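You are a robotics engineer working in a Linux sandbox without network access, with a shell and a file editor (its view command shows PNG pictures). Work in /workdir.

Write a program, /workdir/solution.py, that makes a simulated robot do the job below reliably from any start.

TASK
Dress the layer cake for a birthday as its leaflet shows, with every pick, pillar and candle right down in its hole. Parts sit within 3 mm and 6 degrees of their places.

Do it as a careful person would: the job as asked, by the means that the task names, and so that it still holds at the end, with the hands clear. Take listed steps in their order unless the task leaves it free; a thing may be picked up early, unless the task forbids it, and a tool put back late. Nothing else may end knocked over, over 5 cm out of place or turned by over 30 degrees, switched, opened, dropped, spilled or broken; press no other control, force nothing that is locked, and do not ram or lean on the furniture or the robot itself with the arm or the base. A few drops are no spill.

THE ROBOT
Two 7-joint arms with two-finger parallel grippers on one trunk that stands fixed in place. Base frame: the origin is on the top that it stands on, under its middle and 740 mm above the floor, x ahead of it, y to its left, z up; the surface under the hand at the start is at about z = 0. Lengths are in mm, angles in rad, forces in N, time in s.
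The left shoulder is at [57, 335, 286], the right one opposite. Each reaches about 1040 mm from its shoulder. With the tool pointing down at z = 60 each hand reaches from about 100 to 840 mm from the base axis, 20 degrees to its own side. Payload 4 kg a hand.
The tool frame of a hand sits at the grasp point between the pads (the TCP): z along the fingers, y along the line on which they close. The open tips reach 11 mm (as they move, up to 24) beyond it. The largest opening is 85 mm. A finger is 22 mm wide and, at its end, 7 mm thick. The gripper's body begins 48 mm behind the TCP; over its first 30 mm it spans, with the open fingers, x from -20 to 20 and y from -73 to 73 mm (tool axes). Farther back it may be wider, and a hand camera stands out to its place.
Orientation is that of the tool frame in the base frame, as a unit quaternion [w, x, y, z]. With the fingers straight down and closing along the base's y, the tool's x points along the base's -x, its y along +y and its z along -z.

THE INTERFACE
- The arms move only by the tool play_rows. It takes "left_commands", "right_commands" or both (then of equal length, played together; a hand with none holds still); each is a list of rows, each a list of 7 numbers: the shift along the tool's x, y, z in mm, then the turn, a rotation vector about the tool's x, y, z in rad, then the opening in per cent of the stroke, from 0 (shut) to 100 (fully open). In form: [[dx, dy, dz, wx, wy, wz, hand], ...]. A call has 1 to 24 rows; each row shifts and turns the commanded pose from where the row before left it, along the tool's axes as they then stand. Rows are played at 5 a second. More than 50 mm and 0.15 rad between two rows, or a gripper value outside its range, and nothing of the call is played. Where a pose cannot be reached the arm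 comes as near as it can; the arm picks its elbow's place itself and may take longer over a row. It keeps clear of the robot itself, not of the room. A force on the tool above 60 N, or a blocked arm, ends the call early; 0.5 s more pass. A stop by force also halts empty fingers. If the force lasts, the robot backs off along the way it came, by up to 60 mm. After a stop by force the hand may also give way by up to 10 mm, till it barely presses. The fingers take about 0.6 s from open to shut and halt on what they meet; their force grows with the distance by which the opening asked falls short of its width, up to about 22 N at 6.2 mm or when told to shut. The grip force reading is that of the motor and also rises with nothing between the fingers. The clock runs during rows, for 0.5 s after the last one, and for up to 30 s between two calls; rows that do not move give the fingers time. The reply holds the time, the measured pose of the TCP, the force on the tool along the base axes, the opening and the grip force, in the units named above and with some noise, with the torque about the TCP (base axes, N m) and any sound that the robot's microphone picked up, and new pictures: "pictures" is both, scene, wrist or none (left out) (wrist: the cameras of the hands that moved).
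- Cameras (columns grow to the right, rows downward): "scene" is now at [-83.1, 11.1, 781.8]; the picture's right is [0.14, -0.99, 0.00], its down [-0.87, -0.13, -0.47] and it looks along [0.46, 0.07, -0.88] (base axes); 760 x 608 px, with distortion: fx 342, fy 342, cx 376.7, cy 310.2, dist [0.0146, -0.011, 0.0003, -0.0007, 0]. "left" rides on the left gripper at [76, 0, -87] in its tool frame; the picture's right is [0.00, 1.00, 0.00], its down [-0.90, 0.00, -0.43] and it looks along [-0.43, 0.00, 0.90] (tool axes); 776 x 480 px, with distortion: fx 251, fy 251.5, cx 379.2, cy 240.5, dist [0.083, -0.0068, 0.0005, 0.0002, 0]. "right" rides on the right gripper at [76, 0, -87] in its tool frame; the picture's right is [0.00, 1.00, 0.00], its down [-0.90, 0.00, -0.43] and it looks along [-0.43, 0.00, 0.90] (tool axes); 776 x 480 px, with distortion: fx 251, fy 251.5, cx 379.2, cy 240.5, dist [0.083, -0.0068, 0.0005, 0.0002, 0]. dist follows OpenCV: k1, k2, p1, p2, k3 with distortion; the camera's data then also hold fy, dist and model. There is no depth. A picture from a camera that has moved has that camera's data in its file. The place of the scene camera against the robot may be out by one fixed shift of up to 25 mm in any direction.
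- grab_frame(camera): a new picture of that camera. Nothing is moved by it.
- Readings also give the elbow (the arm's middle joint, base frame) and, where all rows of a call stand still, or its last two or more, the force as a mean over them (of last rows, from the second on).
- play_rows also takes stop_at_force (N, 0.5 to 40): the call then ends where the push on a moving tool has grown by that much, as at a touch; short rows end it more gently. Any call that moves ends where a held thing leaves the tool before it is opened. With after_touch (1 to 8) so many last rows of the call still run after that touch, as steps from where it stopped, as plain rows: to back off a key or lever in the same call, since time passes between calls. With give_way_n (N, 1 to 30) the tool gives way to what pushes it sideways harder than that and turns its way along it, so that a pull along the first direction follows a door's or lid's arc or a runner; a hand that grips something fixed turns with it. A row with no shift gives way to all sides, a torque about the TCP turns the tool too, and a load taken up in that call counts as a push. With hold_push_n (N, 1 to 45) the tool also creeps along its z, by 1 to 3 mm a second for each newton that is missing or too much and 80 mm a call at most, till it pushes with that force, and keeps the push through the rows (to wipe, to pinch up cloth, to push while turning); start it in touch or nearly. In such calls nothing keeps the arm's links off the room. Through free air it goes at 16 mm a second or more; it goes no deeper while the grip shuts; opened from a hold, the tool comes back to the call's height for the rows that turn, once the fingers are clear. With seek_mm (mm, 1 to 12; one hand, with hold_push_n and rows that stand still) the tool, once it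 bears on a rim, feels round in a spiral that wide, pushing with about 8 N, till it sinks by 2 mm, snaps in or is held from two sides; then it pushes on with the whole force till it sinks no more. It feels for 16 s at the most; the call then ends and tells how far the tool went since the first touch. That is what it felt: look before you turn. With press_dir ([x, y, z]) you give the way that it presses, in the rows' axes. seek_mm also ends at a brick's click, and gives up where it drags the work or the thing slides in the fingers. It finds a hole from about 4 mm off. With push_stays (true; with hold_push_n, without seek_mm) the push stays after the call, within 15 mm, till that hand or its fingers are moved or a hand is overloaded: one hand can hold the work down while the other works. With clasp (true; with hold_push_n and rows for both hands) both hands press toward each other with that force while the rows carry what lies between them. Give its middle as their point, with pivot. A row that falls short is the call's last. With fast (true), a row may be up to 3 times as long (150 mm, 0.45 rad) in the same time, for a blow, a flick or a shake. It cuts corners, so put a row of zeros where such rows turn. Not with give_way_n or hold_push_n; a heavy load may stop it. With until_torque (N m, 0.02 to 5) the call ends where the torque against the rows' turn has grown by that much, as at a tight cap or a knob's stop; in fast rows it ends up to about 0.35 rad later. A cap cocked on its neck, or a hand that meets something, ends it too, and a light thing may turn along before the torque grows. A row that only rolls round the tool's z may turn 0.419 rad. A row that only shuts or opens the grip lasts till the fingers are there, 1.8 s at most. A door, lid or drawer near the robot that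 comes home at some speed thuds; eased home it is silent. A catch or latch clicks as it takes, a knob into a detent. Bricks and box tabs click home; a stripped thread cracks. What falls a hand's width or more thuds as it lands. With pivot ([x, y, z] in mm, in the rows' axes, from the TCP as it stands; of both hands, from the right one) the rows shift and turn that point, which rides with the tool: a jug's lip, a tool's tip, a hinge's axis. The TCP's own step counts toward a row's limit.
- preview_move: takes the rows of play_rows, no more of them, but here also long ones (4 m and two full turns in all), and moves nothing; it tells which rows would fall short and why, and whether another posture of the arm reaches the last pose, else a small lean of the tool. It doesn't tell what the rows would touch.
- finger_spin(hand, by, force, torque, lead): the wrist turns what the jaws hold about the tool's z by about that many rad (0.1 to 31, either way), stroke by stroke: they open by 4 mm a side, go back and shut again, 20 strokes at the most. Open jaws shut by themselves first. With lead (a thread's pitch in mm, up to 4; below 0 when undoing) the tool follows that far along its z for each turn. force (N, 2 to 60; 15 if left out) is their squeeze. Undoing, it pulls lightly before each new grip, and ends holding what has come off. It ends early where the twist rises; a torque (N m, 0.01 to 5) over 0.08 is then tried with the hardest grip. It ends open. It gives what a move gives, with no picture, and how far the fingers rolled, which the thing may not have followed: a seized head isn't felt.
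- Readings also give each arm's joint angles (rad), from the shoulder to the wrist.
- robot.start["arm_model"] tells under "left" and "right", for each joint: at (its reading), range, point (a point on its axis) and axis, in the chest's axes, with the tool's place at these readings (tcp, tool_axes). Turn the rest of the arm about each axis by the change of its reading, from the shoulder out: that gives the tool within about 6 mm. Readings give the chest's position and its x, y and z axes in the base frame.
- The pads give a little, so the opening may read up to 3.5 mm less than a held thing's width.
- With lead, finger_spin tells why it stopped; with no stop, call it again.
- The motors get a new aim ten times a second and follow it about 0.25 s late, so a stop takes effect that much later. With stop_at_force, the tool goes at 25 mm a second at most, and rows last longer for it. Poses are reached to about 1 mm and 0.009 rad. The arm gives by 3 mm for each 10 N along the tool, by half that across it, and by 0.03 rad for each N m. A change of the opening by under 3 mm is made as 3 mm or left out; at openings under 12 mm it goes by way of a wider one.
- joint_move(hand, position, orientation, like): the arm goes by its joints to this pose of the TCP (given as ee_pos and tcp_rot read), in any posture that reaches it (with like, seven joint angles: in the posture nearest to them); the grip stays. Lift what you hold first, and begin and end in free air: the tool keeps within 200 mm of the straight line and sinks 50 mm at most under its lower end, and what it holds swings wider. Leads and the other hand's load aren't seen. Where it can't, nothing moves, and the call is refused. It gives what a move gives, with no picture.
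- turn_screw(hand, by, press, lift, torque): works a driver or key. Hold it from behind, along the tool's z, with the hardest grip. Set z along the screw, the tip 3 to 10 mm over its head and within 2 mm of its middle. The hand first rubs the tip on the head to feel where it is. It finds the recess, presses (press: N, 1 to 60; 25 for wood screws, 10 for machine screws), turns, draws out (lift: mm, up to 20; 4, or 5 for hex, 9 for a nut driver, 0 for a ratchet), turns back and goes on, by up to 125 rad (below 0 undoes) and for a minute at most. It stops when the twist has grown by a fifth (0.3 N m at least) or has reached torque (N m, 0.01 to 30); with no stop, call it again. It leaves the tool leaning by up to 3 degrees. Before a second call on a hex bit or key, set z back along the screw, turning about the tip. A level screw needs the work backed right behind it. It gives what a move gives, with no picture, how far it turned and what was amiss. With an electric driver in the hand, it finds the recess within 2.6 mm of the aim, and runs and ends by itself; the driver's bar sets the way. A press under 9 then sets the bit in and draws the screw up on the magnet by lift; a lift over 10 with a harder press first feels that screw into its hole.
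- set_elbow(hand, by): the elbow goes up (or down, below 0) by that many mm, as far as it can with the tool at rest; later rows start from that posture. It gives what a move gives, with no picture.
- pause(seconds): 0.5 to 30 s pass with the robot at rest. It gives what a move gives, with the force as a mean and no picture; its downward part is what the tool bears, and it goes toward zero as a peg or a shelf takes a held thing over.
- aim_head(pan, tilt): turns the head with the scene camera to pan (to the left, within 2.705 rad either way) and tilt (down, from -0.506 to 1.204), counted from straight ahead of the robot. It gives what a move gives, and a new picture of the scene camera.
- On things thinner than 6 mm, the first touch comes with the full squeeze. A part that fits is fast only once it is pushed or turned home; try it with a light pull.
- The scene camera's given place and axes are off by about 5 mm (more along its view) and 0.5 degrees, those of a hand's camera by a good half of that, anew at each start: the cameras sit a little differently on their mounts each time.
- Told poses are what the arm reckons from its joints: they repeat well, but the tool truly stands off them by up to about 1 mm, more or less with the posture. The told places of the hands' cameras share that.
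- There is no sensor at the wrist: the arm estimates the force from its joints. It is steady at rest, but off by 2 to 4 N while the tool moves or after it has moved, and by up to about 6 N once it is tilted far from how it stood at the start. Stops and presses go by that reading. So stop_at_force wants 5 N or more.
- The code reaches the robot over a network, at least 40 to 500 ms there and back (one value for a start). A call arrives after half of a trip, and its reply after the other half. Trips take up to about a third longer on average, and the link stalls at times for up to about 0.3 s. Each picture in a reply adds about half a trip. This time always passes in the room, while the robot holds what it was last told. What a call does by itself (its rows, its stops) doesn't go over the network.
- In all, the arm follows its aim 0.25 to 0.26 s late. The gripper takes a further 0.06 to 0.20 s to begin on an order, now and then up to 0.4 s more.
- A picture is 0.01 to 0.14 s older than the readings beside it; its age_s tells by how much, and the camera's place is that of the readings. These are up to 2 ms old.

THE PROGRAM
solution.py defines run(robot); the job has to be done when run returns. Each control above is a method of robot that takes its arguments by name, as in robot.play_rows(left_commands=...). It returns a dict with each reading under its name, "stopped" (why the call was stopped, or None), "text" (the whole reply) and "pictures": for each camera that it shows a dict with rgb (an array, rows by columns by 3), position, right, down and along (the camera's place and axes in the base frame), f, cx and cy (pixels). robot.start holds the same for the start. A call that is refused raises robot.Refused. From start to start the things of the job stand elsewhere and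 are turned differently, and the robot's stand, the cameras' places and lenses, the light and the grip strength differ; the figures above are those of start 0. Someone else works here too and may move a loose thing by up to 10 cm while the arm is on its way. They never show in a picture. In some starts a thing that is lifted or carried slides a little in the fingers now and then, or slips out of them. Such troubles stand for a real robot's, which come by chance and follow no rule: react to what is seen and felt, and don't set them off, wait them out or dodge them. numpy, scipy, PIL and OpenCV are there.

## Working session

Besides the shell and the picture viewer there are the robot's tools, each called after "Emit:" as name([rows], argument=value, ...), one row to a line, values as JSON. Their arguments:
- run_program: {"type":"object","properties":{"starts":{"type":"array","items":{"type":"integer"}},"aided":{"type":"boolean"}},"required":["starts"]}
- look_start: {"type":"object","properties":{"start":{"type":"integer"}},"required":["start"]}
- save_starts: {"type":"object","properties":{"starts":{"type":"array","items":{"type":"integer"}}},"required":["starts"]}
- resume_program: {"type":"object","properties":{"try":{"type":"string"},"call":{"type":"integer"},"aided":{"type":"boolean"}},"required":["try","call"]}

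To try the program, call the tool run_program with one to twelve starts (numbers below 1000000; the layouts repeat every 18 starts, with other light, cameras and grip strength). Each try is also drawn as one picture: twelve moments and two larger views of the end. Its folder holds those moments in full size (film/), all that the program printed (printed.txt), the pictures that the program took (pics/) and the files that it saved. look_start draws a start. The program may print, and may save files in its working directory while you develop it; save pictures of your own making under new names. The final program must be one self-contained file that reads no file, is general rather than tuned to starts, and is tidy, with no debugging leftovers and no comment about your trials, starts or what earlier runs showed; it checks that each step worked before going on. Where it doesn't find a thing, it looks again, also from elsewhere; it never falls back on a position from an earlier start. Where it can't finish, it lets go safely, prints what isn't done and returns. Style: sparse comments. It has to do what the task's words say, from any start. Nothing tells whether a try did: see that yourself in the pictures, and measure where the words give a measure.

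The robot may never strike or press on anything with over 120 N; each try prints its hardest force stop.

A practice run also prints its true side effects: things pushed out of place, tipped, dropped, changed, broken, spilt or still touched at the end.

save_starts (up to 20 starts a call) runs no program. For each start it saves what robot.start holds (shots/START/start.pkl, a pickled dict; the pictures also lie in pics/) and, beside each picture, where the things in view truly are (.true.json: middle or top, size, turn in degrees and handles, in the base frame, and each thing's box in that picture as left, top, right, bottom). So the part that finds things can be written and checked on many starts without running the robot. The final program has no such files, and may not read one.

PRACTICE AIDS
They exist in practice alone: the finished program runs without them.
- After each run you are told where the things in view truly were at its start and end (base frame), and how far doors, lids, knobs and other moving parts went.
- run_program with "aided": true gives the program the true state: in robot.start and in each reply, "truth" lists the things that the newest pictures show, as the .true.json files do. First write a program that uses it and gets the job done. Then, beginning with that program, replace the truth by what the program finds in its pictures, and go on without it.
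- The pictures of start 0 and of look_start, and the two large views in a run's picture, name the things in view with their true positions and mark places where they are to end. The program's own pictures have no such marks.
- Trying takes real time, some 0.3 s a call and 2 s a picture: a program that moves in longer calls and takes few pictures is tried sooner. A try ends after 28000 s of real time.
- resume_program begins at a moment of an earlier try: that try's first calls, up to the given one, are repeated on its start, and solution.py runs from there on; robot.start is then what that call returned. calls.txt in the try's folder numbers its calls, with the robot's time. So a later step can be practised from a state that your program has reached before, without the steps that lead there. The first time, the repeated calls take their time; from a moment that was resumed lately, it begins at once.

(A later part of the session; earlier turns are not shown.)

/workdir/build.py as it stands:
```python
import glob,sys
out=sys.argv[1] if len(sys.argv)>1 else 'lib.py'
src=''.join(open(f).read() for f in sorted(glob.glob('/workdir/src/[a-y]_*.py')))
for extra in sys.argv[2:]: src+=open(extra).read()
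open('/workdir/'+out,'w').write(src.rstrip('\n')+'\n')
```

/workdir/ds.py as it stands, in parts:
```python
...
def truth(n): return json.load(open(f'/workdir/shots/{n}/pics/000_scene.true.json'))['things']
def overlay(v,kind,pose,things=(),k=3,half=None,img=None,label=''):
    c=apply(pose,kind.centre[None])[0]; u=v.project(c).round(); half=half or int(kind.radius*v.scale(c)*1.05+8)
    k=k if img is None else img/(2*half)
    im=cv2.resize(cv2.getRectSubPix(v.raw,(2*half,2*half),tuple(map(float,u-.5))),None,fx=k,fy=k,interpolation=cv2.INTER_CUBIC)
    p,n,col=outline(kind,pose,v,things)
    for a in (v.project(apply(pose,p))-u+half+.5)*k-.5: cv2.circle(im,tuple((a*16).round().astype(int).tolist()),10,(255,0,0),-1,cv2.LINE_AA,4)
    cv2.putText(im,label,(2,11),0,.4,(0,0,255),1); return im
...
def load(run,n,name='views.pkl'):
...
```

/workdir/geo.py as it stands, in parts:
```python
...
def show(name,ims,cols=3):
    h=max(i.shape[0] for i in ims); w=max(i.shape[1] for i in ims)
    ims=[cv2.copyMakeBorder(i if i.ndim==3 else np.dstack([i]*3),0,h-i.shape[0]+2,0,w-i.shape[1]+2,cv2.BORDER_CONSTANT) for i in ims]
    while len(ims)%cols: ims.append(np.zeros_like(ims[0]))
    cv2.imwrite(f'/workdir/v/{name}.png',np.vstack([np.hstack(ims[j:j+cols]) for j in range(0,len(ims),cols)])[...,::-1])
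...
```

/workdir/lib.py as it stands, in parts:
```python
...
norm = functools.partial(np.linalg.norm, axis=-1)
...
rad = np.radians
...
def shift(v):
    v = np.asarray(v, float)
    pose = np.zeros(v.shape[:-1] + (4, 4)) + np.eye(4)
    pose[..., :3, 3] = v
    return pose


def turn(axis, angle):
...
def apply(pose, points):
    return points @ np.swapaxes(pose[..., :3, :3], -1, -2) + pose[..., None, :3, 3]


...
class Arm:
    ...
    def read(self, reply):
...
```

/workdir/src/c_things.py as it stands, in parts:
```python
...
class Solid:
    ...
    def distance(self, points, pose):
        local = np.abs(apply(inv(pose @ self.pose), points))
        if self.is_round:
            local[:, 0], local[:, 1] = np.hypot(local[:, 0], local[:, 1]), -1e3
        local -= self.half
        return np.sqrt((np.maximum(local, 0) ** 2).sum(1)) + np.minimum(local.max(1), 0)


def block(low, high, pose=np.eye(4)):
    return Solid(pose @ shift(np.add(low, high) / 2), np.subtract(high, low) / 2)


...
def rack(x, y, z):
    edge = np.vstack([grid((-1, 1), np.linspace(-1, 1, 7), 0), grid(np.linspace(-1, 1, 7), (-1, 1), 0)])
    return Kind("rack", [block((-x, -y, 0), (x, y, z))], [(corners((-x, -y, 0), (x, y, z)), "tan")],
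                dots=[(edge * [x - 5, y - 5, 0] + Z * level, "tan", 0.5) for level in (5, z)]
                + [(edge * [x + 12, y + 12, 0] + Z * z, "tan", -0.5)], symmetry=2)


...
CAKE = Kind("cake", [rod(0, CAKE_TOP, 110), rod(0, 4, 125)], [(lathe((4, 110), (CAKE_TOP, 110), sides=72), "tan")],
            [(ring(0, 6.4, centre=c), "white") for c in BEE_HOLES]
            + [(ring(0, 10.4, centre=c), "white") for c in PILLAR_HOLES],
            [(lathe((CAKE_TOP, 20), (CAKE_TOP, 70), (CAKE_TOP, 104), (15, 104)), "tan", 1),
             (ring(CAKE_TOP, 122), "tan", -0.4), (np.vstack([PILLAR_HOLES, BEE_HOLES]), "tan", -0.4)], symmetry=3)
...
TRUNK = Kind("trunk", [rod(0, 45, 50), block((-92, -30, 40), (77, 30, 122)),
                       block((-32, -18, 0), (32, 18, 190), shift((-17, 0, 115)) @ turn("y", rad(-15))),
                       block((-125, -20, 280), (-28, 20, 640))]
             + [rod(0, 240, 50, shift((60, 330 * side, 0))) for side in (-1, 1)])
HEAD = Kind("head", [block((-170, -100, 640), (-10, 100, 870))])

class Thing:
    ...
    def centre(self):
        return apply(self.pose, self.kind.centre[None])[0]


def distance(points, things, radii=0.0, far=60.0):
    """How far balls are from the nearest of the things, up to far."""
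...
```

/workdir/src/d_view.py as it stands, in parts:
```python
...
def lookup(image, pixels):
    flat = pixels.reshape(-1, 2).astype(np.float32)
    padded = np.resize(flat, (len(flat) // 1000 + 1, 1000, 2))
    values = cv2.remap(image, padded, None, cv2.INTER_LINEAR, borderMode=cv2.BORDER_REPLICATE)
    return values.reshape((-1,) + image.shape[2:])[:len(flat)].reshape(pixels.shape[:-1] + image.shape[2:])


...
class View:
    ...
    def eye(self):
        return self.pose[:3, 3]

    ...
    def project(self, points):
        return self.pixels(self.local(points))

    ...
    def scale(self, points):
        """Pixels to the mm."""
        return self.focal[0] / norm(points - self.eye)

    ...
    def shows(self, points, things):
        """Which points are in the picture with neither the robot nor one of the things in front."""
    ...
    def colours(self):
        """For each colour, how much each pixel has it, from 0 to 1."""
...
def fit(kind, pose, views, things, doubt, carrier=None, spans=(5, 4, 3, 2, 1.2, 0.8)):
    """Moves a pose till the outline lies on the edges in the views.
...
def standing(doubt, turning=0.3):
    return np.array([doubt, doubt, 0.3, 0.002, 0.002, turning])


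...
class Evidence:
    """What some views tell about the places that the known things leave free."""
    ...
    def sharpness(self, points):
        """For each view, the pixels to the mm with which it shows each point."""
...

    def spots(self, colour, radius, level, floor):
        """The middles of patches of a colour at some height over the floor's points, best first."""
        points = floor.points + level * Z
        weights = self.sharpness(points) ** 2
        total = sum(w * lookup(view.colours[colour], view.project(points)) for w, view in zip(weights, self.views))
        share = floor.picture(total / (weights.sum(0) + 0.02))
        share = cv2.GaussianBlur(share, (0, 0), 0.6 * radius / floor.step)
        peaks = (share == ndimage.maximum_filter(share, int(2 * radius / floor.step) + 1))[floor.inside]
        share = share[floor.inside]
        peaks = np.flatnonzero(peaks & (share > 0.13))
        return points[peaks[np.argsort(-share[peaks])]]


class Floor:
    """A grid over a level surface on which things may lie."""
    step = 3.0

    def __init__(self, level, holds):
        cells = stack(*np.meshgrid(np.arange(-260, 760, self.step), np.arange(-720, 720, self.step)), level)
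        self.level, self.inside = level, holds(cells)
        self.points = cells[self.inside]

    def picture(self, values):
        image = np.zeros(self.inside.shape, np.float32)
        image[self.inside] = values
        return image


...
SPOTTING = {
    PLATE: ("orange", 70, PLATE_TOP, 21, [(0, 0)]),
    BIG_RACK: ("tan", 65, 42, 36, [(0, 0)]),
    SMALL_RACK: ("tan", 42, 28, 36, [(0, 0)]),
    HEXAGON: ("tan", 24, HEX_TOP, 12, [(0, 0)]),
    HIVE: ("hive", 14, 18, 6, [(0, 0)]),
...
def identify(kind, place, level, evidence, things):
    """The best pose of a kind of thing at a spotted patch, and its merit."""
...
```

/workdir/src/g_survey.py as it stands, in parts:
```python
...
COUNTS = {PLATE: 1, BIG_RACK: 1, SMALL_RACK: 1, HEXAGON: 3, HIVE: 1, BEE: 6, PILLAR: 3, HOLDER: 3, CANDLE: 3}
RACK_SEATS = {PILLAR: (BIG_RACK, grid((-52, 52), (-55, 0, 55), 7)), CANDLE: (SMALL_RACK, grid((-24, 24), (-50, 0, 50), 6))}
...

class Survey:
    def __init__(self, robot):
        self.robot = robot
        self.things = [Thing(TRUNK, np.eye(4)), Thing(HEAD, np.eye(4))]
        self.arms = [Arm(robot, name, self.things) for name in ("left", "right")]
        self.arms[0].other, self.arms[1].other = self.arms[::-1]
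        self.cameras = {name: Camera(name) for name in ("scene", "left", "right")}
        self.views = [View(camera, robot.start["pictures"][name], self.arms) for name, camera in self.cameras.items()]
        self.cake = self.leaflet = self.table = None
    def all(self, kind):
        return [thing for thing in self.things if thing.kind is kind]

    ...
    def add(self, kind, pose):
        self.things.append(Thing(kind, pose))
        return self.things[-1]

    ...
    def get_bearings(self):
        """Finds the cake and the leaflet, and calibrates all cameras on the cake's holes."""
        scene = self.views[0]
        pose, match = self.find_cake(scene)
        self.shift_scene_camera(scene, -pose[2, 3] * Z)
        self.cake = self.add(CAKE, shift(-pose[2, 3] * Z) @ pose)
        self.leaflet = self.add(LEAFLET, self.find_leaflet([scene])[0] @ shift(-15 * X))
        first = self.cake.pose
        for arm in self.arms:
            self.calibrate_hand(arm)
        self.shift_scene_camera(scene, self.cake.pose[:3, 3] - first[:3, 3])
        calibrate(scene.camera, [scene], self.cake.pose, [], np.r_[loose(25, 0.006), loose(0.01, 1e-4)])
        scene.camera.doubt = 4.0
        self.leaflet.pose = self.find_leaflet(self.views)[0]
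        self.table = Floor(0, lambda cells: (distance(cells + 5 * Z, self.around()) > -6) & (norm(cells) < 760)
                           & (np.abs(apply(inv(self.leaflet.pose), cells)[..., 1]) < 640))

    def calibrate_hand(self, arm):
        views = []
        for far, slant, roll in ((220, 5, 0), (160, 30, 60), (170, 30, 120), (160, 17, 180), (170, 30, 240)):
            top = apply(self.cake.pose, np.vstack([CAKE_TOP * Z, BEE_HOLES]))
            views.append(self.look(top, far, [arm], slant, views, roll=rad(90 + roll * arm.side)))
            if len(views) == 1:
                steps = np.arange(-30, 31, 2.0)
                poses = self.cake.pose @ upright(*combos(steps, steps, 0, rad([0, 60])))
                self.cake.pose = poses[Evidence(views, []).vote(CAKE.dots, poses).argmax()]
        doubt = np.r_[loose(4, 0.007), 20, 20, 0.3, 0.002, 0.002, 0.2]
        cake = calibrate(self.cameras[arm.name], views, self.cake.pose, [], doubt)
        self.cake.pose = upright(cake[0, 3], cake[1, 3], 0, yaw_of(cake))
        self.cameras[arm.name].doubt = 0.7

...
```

View /workdir/v/a.png

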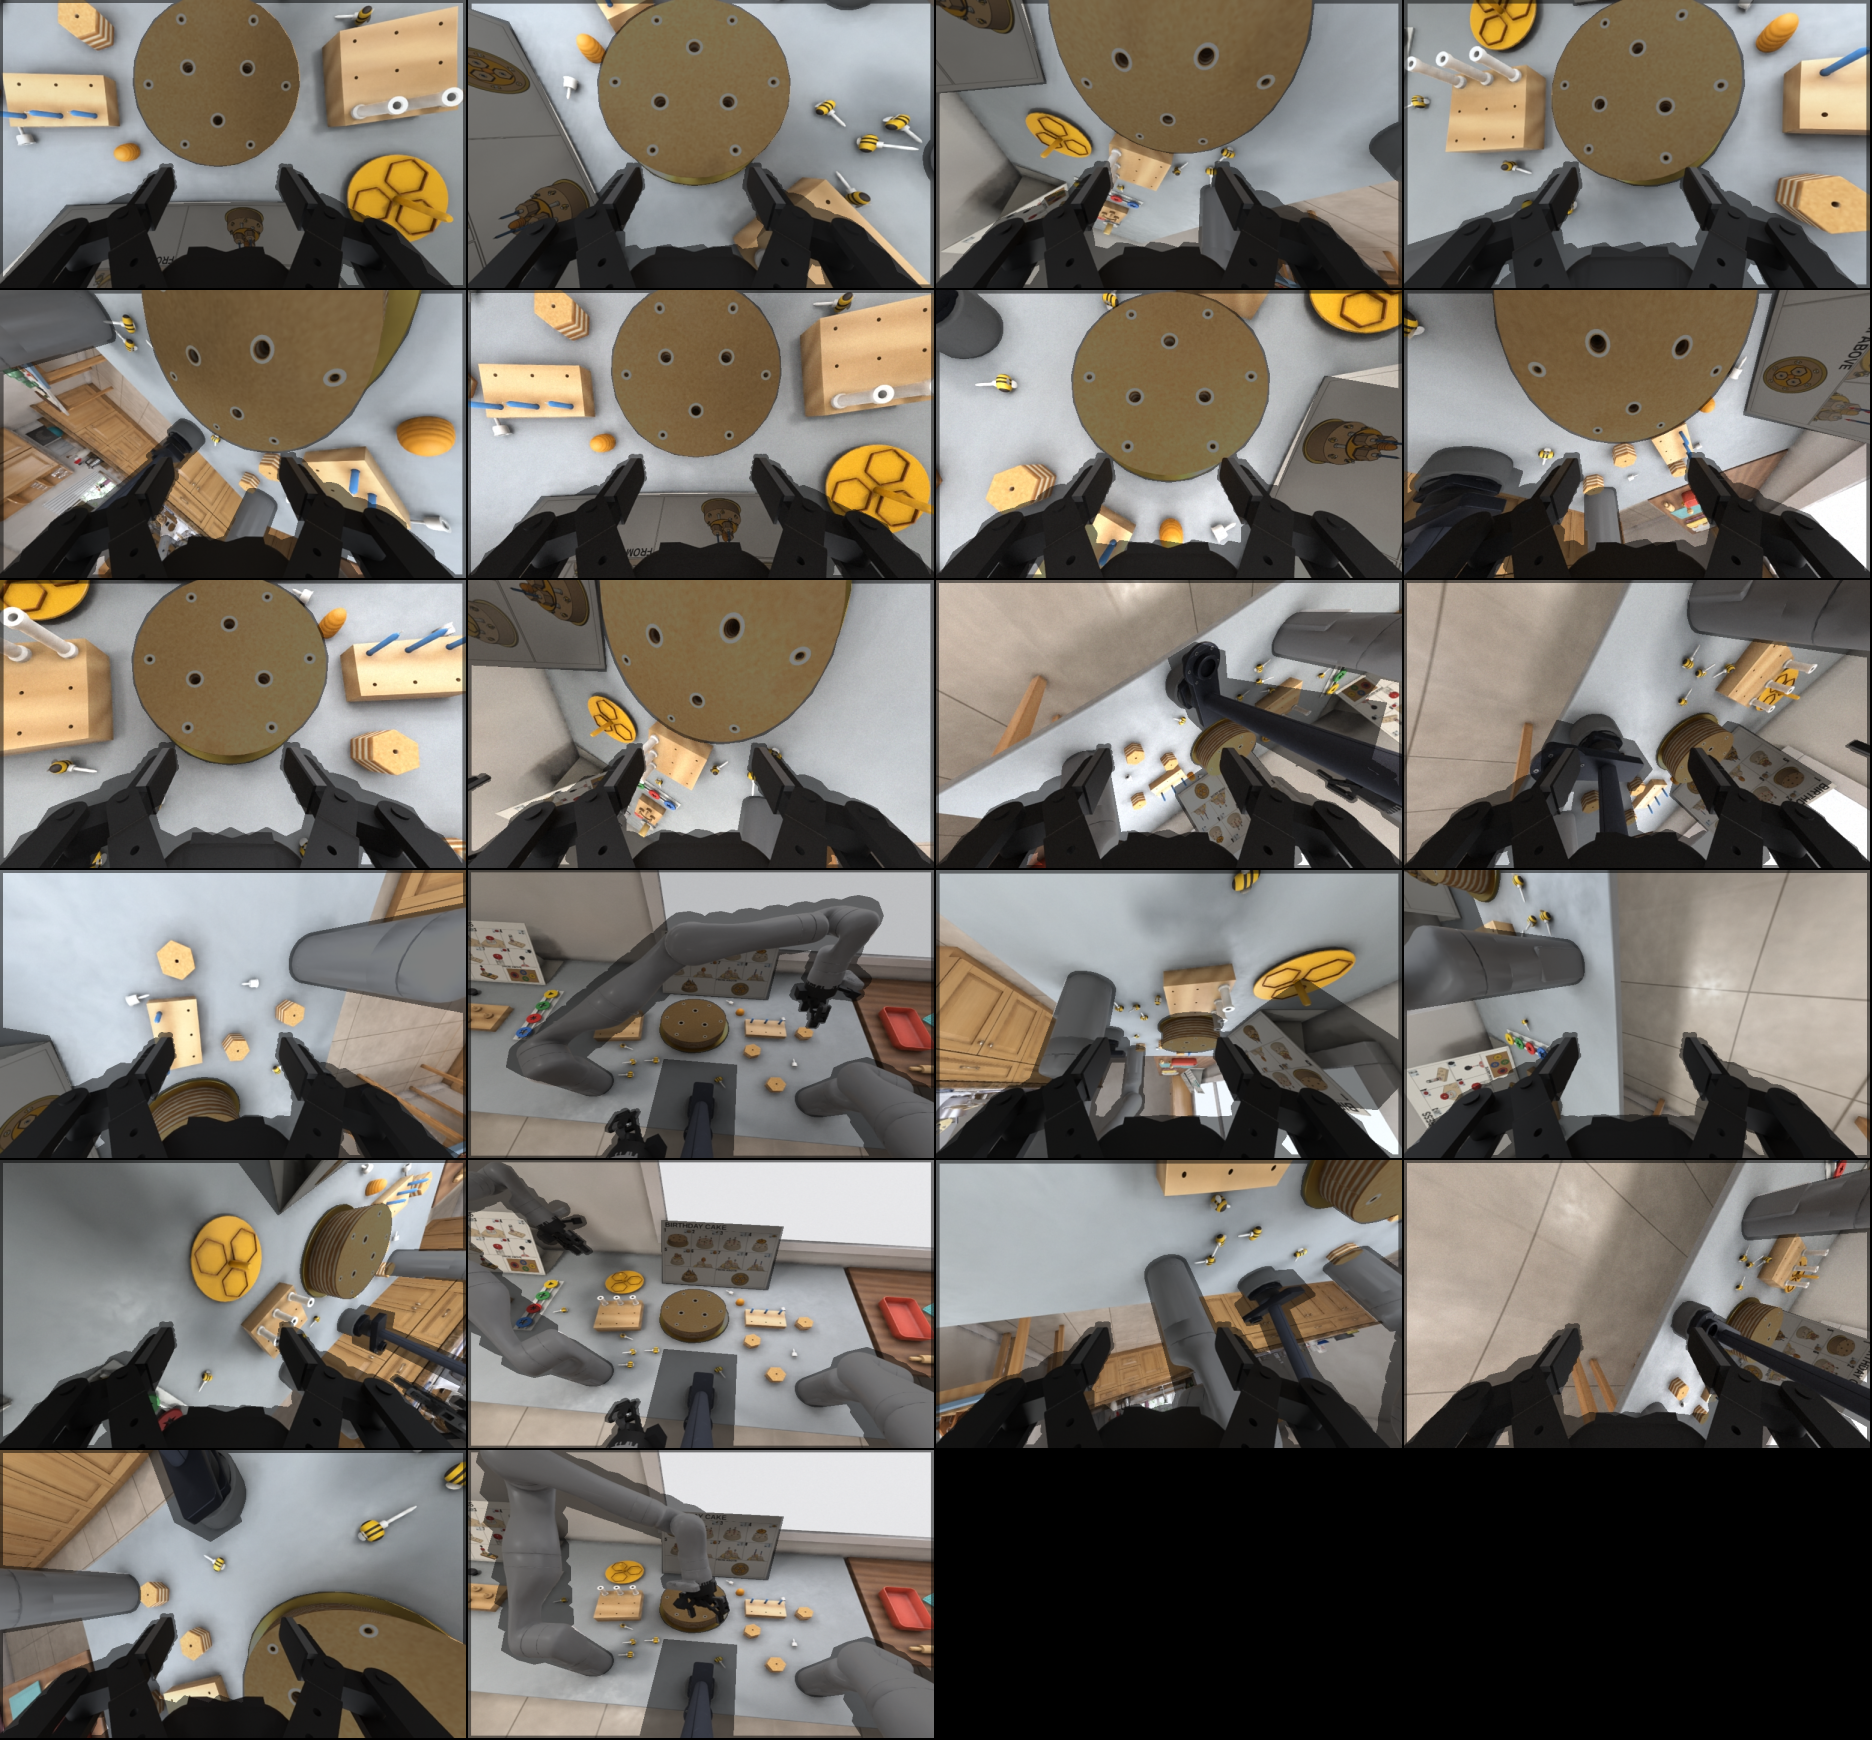

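```bash
cd /workdir; python - <<'EOF'
s=open('src/c_things.py').read()
s=s.replace('''block((-32, -18, 0), (32, 18, 190), shift((-17, 0, 115)) @ turn("y", rad(-15))),
                       block((-125, -20, 280), (-28, 20, 640))]''','''block((-32, -18, 0), (32, 18, 550), shift((-17, 0, 115)) @ turn("y", rad(-15)))]''')
s=s.replace("block((-170, -100, 640), (-10, 100, 870))","block((-240, -110, 630), (-20, 110, 870))")
open('src/c_things.py','w').write(s)
s=open('src/d_view.py').read()
a=s.index("    def spots(self"); b=s.index("class Floor")
s=s[:a]+'''    def share(self, colour, level, floor):
        """A map of how much of a colour shows at some height over a floor."""
        points = floor.points + level * Z
        weights = self.sharpness(points) ** 2
        total = sum(w * lookup(view.colours[colour], view.project(points)) for w, view in zip(weights, self.views))
        return floor.picture(total / (weights.sum(0) + 0.02))

    def spots(self, colour, radius, level, floor):
        """The middles of the patches of a colour, best first."""
        share = cv2.GaussianBlur(self.share(colour, level, floor), (0, 0), 0.6 * radius / floor.step)
        peaks = (share == ndimage.maximum_filter(share, int(2 * radius / floor.step) + 1))[floor.inside]
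        share = share[floor.inside]
        peaks = np.flatnonzero(peaks & (share > 0.13))
        return floor.points[peaks[np.argsort(-share[peaks])]] + level * Z


'''+s[b:]
open('src/d_view.py','w').write(s)
s=open('src/g_survey.py').read()
a=s.index("        self.table = Floor(0"); b=s.index("    def calibrate_hand")
s=s[:a]+'''        self.table = self.find_table(self.views)

    def find_table(self, views):
        fixed = [self.things[0], self.leaflet]
        room_floor = Floor(0, lambda cells: (distance(cells + 5 * Z, fixed) > -6) & (norm(cells) < 780))
        grey = Evidence(views, self.around()).share("table", 0, room_floor) > 0.6
        patches, _ = ndimage.label(ndimage.binary_opening(grey, iterations=4))
        sizes = np.bincount(patches.ravel())
        hull = cv2.convexHull(np.argwhere((patches > 0) & (sizes[patches] > 4000))[:, ::-1].astype(np.int32))
        top = cv2.fillConvexPoly(np.zeros(grey.shape, np.uint8), hull, 1) > 0
        return Floor(0, lambda cells: top & room_floor.inside)

    def missing(self):
        return [kind for kind, count in COUNTS.items() if len(self.all(kind)) < count]

    def find_seated(self, kind, views):
        """Adds the parts that stand in their rack."""
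        rack_kind, seats = RACK_SEATS[kind]
        for stand in self.all(rack_kind):
            for seat in apply(stand.pose, seats):
                if len(self.all(kind)) < COUNTS[kind] and all(norm(t.pose[:3, 3] - seat) > 20 for t in self.all(kind)):
                    near = self.best_views(seat + kind.centre, views)
                    pose, match, count = fit(kind, shift(seat), near, self.around(), standing(3, 0.01))
                    top = kind.dots[0][0][kind.dots[0][0][:, 2] > 40]
                    colour = np.mean([lookup(v.colours[kind.dots[0][1]], v.project(apply(pose, top))).mean() for v in near])
                    DEBUG(kind, pose, match, colour, count)
                    if count > 30 and match > 0.3 and colour > 0.3:
                        self.add(kind, pose).views = near

    def best_views(self, point, views, most=4):
        around = point + np.vstack([np.eye(3), -np.eye(3)]) * 6
        things = [thing for thing in self.around() if norm(thing.centre - point) > 12]
        sharp = np.array([view.shows(around, things).mean() * view.scale(point) for view in views])
        return [views[i] for i in np.argsort(-sharp)[:most] if sharp[i] > 0]

    def find(self, views, floor=None):
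        """Adds what the views show of the things that are not known yet."""
        floor = floor or self.table
        for kind in COUNTS:
            if kind in RACK_SEATS and kind in self.missing():
                self.find_seated(kind, views)
            if kind not in self.missing():
                continue
            evidence = Evidence(views, self.around())
            colour, radius, spot, _, rests = SPOTTING[kind]
            level = spot if rests[0][0] == 0 else min(radius, 9)
            places = evidence.spots(colour, radius, level, floor)[:2 * COUNTS[kind] + 4]
            found = [identify(kind, place, floor.level, evidence, self.around()) for place in places]
            for merit, pose in sorted(found, key=lambda pair: -pair[0]):
                if pose is not None:
                    DEBUG(kind, pose, merit)
                if merit > 0.3 and kind in self.missing():
                    if distance(apply(pose, kind.centre[None]), self.around())[0] > 3:
                        thing = self.add(kind, pose)
                        thing.views = self.best_views(thing.centre, views)

'''+s[b:]
s=s.replace("class Survey:","def DEBUG(*a):\n    pass\n\n\nclass Survey:")
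open('src/g_survey.py','w').write(s)
EOF
python build.py; cat >> ds.py <<'EOF'
def report(S,n):
    out=[]
    for t in truth(n%18)[1:]:
        c=[x for x in S.things if x.kind.name.split()[-1]==t['name'].split()[-1] and x.kind is not CAKE]
        if not c: out.append(t['name']+' MISSING'); continue
        x=min(c,key=lambda x:norm(x.centre-t['centre'])); e=norm(x.centre-t['centre']); tl=np.degrees(np.arccos(x.pose[2,2].clip(-1,1)))
        if e>3.5 or abs(tl-t['tilt'])>8: out.append(f"{t['name']} {t['centre']} off {e:.0f} tilt {tl:.0f}/{t['tilt']}")
    return out
EOF
python - <<'EOF'
from ds import *
import time
ims=[]
for n in (1,12):
    S=load('010',n); V=S.views[:13]; t0=time.time(); S.table=S.find_table(V); print(time.time()-t0,len(S.table.points))
    def D(k,p,*a): print('  ',k.name,apply(p,k.centre[None])[0].round(),p[:3,2].round(1),np.round(a,2))
    lib.DEBUG=D if n==12 else lambda *a:0
    S.find(V); print(time.time()-t0,[k.name for k in S.missing()],report(S,n))
    for t in S.things[4:]: ims.append(overlay(t.views[0],t.kind,t.pose,S.around(t),img=150))
show('a',ims,12)
EOF
```

```text
0.7437660694122314 94100
7.36513614654541 ['hive'] ['candle holder [206.0, -287.0, 8.0] off 204 tilt 90/90']
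0.740436315536499 83810
   plate [646. 168.  36.] [0. 0. 1.] [0.66]
   rack [439. 289.  21.] [0. 0. 1.] [0.61]
   rack [167. -94.  21.] [-0. -0.  1.] [0.09]
   rack [ 187. -145.   14.] [-0. -0.  1.] [0.51]
   rack [-73.  24.  14.] [0. 0. 1.] [0.15]
   rack [134. -90.  14.] [0. 0. 1.] [0.13]
   rack [120. 108.  14.] [ 0. -0.  1.] [0.1]
   hexagon cake [ 83. 144.  17.] [0. 0. 1.] [0.69]
   hexagon cake [ 93. -55.  17.] [-0. -0.  1.] [0.53]
   hexagon cake [-109.   56.   18.] [-0.  0.  1.] [0.3]
   hexagon cake [   3. -513.   18.] [-0.  0.  1.] [0.06]
   hexagon cake [  22. -240.   18.] [-0.  0.  1.] [0.02]
   bee [483.  39.   7.] [-1.   0.3 -0. ] [0.73]
   bee [363. 223.  10.] [1.  0.  0.2] [0.61]
   bee [313. 372.   6.] [-0.3 -0.9  0.1] [0.57]
   bee [290. 400.   3.] [ 0.2 -1.   0.2] [0.5]
   bee [381. 370.   7.] [ 0.8 -0.6 -0. ] [0.5]
   pillar [514. 291.  50.] [-0. -0.  1.] [  0.54   0.86 157.  ]
   pillar [476. 252.  50.] [-0. -0.  1.] [  0.65   0.93 167.  ]
   pillar [437. 216.  50.] [-0.  0.  1.] [  0.1    0.16 182.  ]
   pillar [441. 366.  50.] [-0. -0.  1.] [  0.03   0.09 194.  ]
   pillar [402. 327.  50.] [ 0. -0.  1.] [  0.02   0.11 258.  ]
   pillar [363. 287.  50.] [ 0. -0.  1.] [  0.03   0.13 301.  ]
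   pillar [383. 196.  11.] [-0.9  0.3 -0. ] [0.66]
   pillar [ 80. 479.  11.] [ 0.2  1.  -0. ] [0.48]
   pillar [121. 569.  11.] [ 0.5 -0.9  0. ] [0.46]
   pillar [100. 480.  11.] [-0.8 -0.5 -0. ] [0.46]
   pillar [421. -49.  11.] [ 0.3 -0.9 -0. ] [0.21]
   pillar [732. -16.  11.] [-1.   0.2 -0. ] [0.17]
   pillar [ 175. -181.   12.] [-0.8  0.6  0. ] [0.16]
   pillar [-109.  -38.   11.] [-0.3 -1.  -0. ] [0.15]
   pillar [-127.   12.   11.] [-0.8 -0.6  0. ] [0.13]
   holder [411. -19.   8.] [ 0.3 -1.  -0. ] [0.64]
   holder [ 203. -201.    7.] [-0.9  0.4  0.2] [0.56]
   holder [-113.  -78.   12.] [-0.8  0.6 -0.1] [0.51]
   holder [ 96. 483.  13.] [-0.7 -0.7 -0.3] [0.47]
   holder [ 65. 457.   8.] [ 0.5 -0.8  0.2] [0.43]
   holder [521.  36.   7.] [0.8 0.5 0.1] [0.42]
   holder [142. 533.  11.] [ 0.8  0.5 -0.2] [0.4]
   holder [-113.   26.    9.] [ 0.9 -0.3  0.3] [0.19]
   holder [711.  -5.   8.] [-1.   0.2  0. ] [0.16]
   holder [677.   6.   8.] [ 1.  -0.3 -0. ] [0.11]
   candle [ 242. -156.   35.] [-0. -0.  1.] [ 0.83  0.87 74.  ]
   candle [ 193. -169.   35.] [-0. -0.  1.] [ 0.84  0.94 72.  ]
   candle [ 145. -183.   35.] [-0.  0.  1.] [ 0.81  0.98 89.  ]
9.025985479354858 ['hexagon cake', 'hive', 'bee'] ['candle holder [-113.0, -78.0, 8.0] off 4 tilt 97/90', 'hexagon cake [-110.0, 57.0, 18.0] off 212 tilt 0/0', 'candle holder [204.0, -199.0, 8.0] off 2 tilt 79/90']
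```

View /workdir/v/a.png

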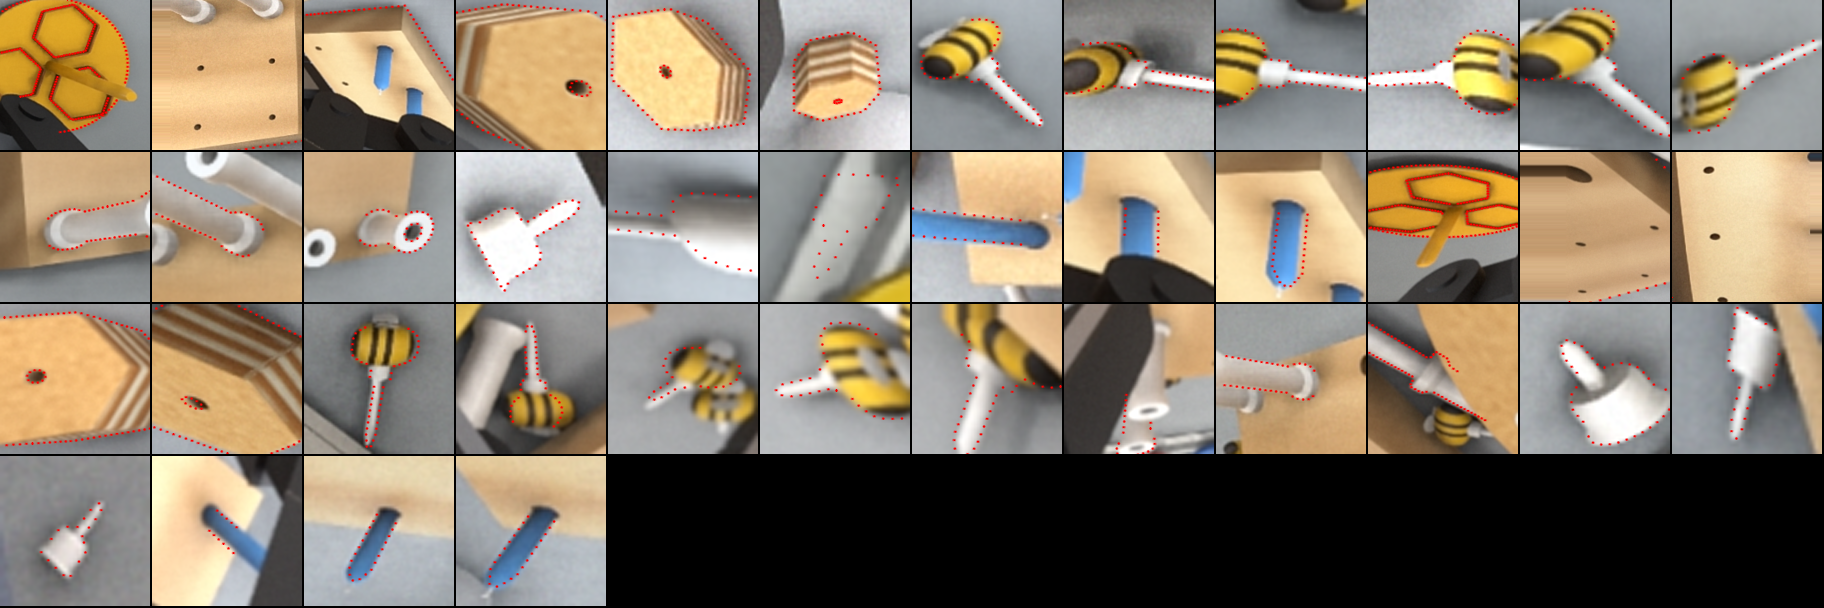

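```bash
cd /workdir && ls && wc -l src/*.py && cat src/a_math.py src/b_kin.py
```

```text
__pycache__
build.py
cal1.py
dev.py
ds.py
fake.py
geo.py
kin.py
lib.py
m0.py
pics
runs
shots
solution.py
src
start0
t
v
vv.py
x1.py
x2.py
xlog.py
  107 src/a_math.py
  135 src/b_kin.py
  152 src/c_things.py
  416 src/d_view.py
  206 src/e_arm.py
   70 src/f_plan.py
  199 src/g_survey.py
 1285 total
"""Dresses the layer cake: bees, pillars, plate, hexagon cakes, hive, holders, candles.

Lengths are in mm and angles in rad. A pose is a 4 x 4 matrix in the base frame.
"""
import functools
import itertools

import cv2
import numpy as np
from scipy import ndimage
from scipy.optimize import least_squares
from scipy.spatial.transform import Rotation

X, Y, Z = np.eye(3)
norm = functools.partial(np.linalg.norm, axis=-1)
inv = np.linalg.inv
rad = np.radians


class Trouble(Exception):
    """A step did not work; it may be tried again."""


class NoWay(Trouble):
    """A move was not begun, since no safe way was found."""


# ---------------------------------------------------------------- geometry

def unit(v):
    return v / np.maximum(norm(v), 1e-9)[..., None]


def stack(*columns):
    return np.stack(np.broadcast_arrays(*columns), -1).astype(float)


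def combos(*axes):
    return [a.ravel() for a in np.meshgrid(*axes, indexing="ij")]


def shift(v):
    v = np.asarray(v, float)
    pose = np.zeros(v.shape[:-1] + (4, 4)) + np.eye(4)
    pose[..., :3, 3] = v
    return pose


def turn(axis, angle):
    i, j = {"x": (1, 2), "y": (2, 0), "z": (0, 1)}[axis]
    pose = np.zeros(np.shape(angle) + (4, 4)) + np.eye(4)
    pose[..., i, i] = pose[..., j, j] = np.cos(angle)
    pose[..., j, i] = np.sin(angle)
    pose[..., i, j] = -pose[..., j, i]
    return pose


def frame(origin, z, x):
    origin, z, x = np.broadcast_arrays(origin, unit(np.asarray(z, float)), x)
    x = unit(x - z * np.sum(x * z, -1, keepdims=True))
    pose = shift(origin)
    pose[..., :3, :3] = np.stack([x, np.cross(z, x), z], -1)
    return pose


def upright(x, y, z, yaw):
    return shift(stack(x, y, z)) @ turn("z", yaw)


def heading(angle):
    return stack(np.cos(angle), np.sin(angle), 0)


def yaw_of(pose):
    return np.arctan2(pose[..., 1, 0], pose[..., 0, 0])


def wrap(angle, period=2 * np.pi):
    return (angle + period / 2) % period - period / 2


def apply(pose, points):
    return points @ np.swapaxes(pose[..., :3, :3], -1, -2) + pose[..., None, :3, 3]


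def twist(step):
    """The pose of a shift and a rotation vector."""
    pose = shift(step[..., :3])
    pose[..., :3, :3] = Rotation.from_rotvec(step[..., 3:]).as_matrix()
    return pose


def untwist(pose):
    return np.concatenate([pose[..., :3, 3], Rotation.from_matrix(pose[..., :3, :3]).as_rotvec()], -1)


def line(start, end, step=40.0):
    """Poses on the straight way from start to end, without start."""
    change = untwist(inv(start) @ end)
    count = int(max(norm(change[:3]) / step, norm(change[3:]) / min(0.13, step / 150))) + 1
    return start @ twist(change * np.arange(1, count + 1)[:, None] / count)


def polyline(poses, step=40.0):
    return np.concatenate([line(a, b, step) for a, b in zip(poses, poses[1:])])


# ---------------------------------------------------------------- the arms' kinematics and bulk

UPPER_ARM, FOREARM, WRIST = 420.8, 314.4, 309.5
JOINT_LOW = np.array([-3.054, -2.199, -3.054, 0.035, -3.054, -2.042, -3.054])
JOINT_HIGH = np.array([3.054, 2.199, 3.054, 2.531, 3.054, 2.042, 3.054])
SWIVELS = np.linspace(-0.6, 1.6, 12)
STROKE = 85.0


def shoulder(side):
    return np.array([60, 330 * side, 285.7])


def links(q, side):
    """The frame of each joint, then that of the tool."""
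    frames = [shift(shoulder(side)) @ turn("z", -side * q[..., 0])]
    for offset, axis, angle in (((0, 11.75 * side, 0), "y", q[..., 1]),
                                ((0, 0, 0), "z", side * q[..., 2]),
                                ((0, -12.75 * side, UPPER_ARM), "y", q[..., 3]),
                                ((0, 0, FOREARM), "z", side * q[..., 4]),
                                ((0, 0, 0), "y", q[..., 5]),
                                ((0, 0, WRIST), "z", side * q[..., 6] + np.pi)):
        step = turn(axis, angle)
        step[..., :3, 3] = offset
        frames.append(frames[-1] @ step)
    return frames


def pull(q, side, goal):
    """The least change of the joints that takes the tool to a nearby goal, as in the arm's rows."""
    for _ in range(2):
        frames = np.stack(links(q, side), -3)
        tool = frames[..., -1, :, :]
        axes = frames[..., :3, 2] * (side * np.array([-1, 0, 1, 0, 1, 0, 1]))[:, None]
        axes[..., 1::2, :] = frames[..., 1::2, :3, 1]
        arms = (tool[..., None, :3, 3] - frames[..., :3, 3]) / 1000
        jacobian = np.concatenate([np.cross(axes, arms), axes], -1)
        spin = np.cross(tool[..., :3, :3], goal[..., :3, :3], axis=-2).sum(-1) / 2
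        error = np.concatenate([(goal[..., :3, 3] - tool[..., :3, 3]) / 1000, spin], -1)
        square = np.swapaxes(jacobian, -1, -2) @ jacobian + 1e-6 * np.eye(6)
        q = q + (jacobian @ np.linalg.solve(square, error[..., None]))[..., 0]
    return q


def track(q, side, poses):
    return np.array(list(itertools.accumulate(poses, lambda at, goal: pull(at, side, goal), initial=q))[1:])


def postures(pose, side):
    """Rough joint angles for a pose of the tool, one set for each swivel of the elbow."""
    pose = pose[..., None, :, :]
    reach = pose[..., :3, 3] - WRIST * pose[..., :3, 2] - shoulder(side)
    far, out = norm(reach), unit(reach)
    bend = np.arccos(np.clip((far ** 2 - UPPER_ARM ** 2 - FOREARM ** 2) / (2 * UPPER_ARM * FOREARM), -1, 1))
    rise = np.arctan2(FOREARM * np.sin(bend), UPPER_ARM + FOREARM * np.cos(bend))[..., None]
    up = unit(Z - out * out[..., 2:])
    up = up * np.cos(SWIVELS)[:, None] + side * np.cross(up, out) * np.sin(SWIVELS)[:, None]
    elbow = out * np.cos(rise) + up * np.sin(rise)
    pan, lean = np.arctan2(elbow[..., 1], elbow[..., 0]), np.arccos(np.clip(elbow[..., 2], -1, 1))
    upper = turn("z", pan) @ turn("y", lean)
    hinge = (np.cross(up, out)[..., None, :] @ upper[..., :3, :3])[..., 0, :]
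    roll = np.arctan2(-hinge[..., 0], hinge[..., 1])
    rest = np.swapaxes(upper @ turn("z", roll) @ turn("y", bend), -1, -2) @ pose @ turn("z", np.pi)
    return stack(-side * pan, lean, side * roll, bend, side * np.arctan2(rest[..., 1, 2], rest[..., 0, 2]),
                 np.arccos(np.clip(rest[..., 2, 2], -1, 1)), side * np.arctan2(rest[..., 2, 1], -rest[..., 2, 0]))


def slack(q):
    return np.minimum(q - JOINT_LOW, JOINT_HIGH - q).min(-1)


def strain(q, side):
    """How awkward a posture is: joints near their ends, the elbow far from up and outward."""
    frames = links(q, side)
    out = unit(frames[4][..., :3, 3] - shoulder(side))
    elbow, up = frames[3][..., :3, 3] - shoulder(side), unit(Z - out * out[..., 2:])
    swivel = np.arctan2(side * np.sum(elbow * np.cross(up, out), -1), np.sum(elbow * up, -1))
    ends = np.maximum(0.5 - np.minimum(q - JOINT_LOW, JOINT_HIGH - q), 0)
    return (swivel - 0.5) ** 2 + 16 * (ends ** 2).sum(-1) + 50 * (slack(q) < 0.2)


def finger_reach(width):
    return np.sqrt(57.5 ** 2 - (width / 2 - 5.7) ** 2) - 33


def balls_along(start, end, radius, count):
    return np.c_[np.linspace(start, end, count), np.full(count, radius)]


@functools.lru_cache(maxsize=None)
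def hand_balls(width):
    """Rows of x, y, z, radius in the tool's frame; the two pads come first."""
    gap, tip = width / 2, finger_reach(width)
    pad = [balls_along((-8, gap + 3.7, tip - back), (8, gap + 3.7, tip - back), 3.7, 4) for back in (3.5, 9, 15, 22, 30)]
    pad += [balls_along((-10, gap + out, tip - 1), (10, gap + out, tip - 1), 1, 5) for out in (1, 6.5)]
    finger = []
    for x in (-1, 1):
        knuckle = np.array([7 * x, gap + 25.5, tip - 51])
        finger += [balls_along((6.5 * x, gap + 7, tip - 11), (6 * x, gap + 8, tip - 35), 5.5, 5),
                   balls_along((7 * x, gap + 9, tip - 40), knuckle, 7, 4),
                   balls_along(knuckle, (7 * x, 56 + width / 14, -64 - width / 3.5), 7, 6),
                   balls_along((13 * x, gap + 7.5, tip - 44.5), (13 * x, 13.2, -77.5), 7.5, 6)]
    body = [balls_along((0, -28, z), (0, 28, z), 18, 5) for z in (-64, -86)]
    body += [balls_along((0, 0, -118), (0, 0, -135), 41, 2), balls_along((0, 0, -165), (0, 0, -WRIST), 50, 5),
             balls_along((-42, 0, -94), (-42, 0, -110), 22, 2), balls_along((45, 0, -104), (84, 0, -97), 22, 4),
             balls_along((58, -28, -161), (58, 28, -161), 27, 4)]
    return np.concatenate([np.vstack(part) * [1, y, 1, 1] for part in (pad, finger) for y in (-1, 1)] + body)


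PAD_BALLS = 60


def place_balls(pose, balls):
    centres = apply(pose, balls[:, :3])
    return np.concatenate([centres, np.broadcast_to(balls[:, 3:], centres.shape[:-1] + (1,))], -1)


def limb_balls(q, side):
    """Balls for the forearm, then for the upper arm."""
    frames = links(q, side)
    return np.concatenate([place_balls(frames[3], balls_along((0, 0, FOREARM), (0, 0, 0), 56, 7)),
                           place_balls(frames[2], balls_along((0, 0, UPPER_ARM), (0, 0, 0), 64, 8))], -2)


def ball_gap(balls, others):
    """The least distance of each set of balls from one other set."""
    gaps = np.full(balls.shape[:-1], 200.0)
    low, high = (others[:, :3] - others[:, 3:]).min(0), (others[:, :3] + others[:, 3:]).max(0)
    near = norm(balls[..., :3] - np.clip(balls[..., :3], low, high)) - balls[..., 3] < 60
    own = balls[near]
    square = (own[:, :3] ** 2).sum(1)[:, None] + (others[:, :3] ** 2).sum(1) - 2 * own[:, :3] @ others[:, :3].T
    gaps[near] = (np.sqrt(np.maximum(square, 0)) - others[:, 3]).min(1) - own[:, 3]
    return gaps.min(-1)
```

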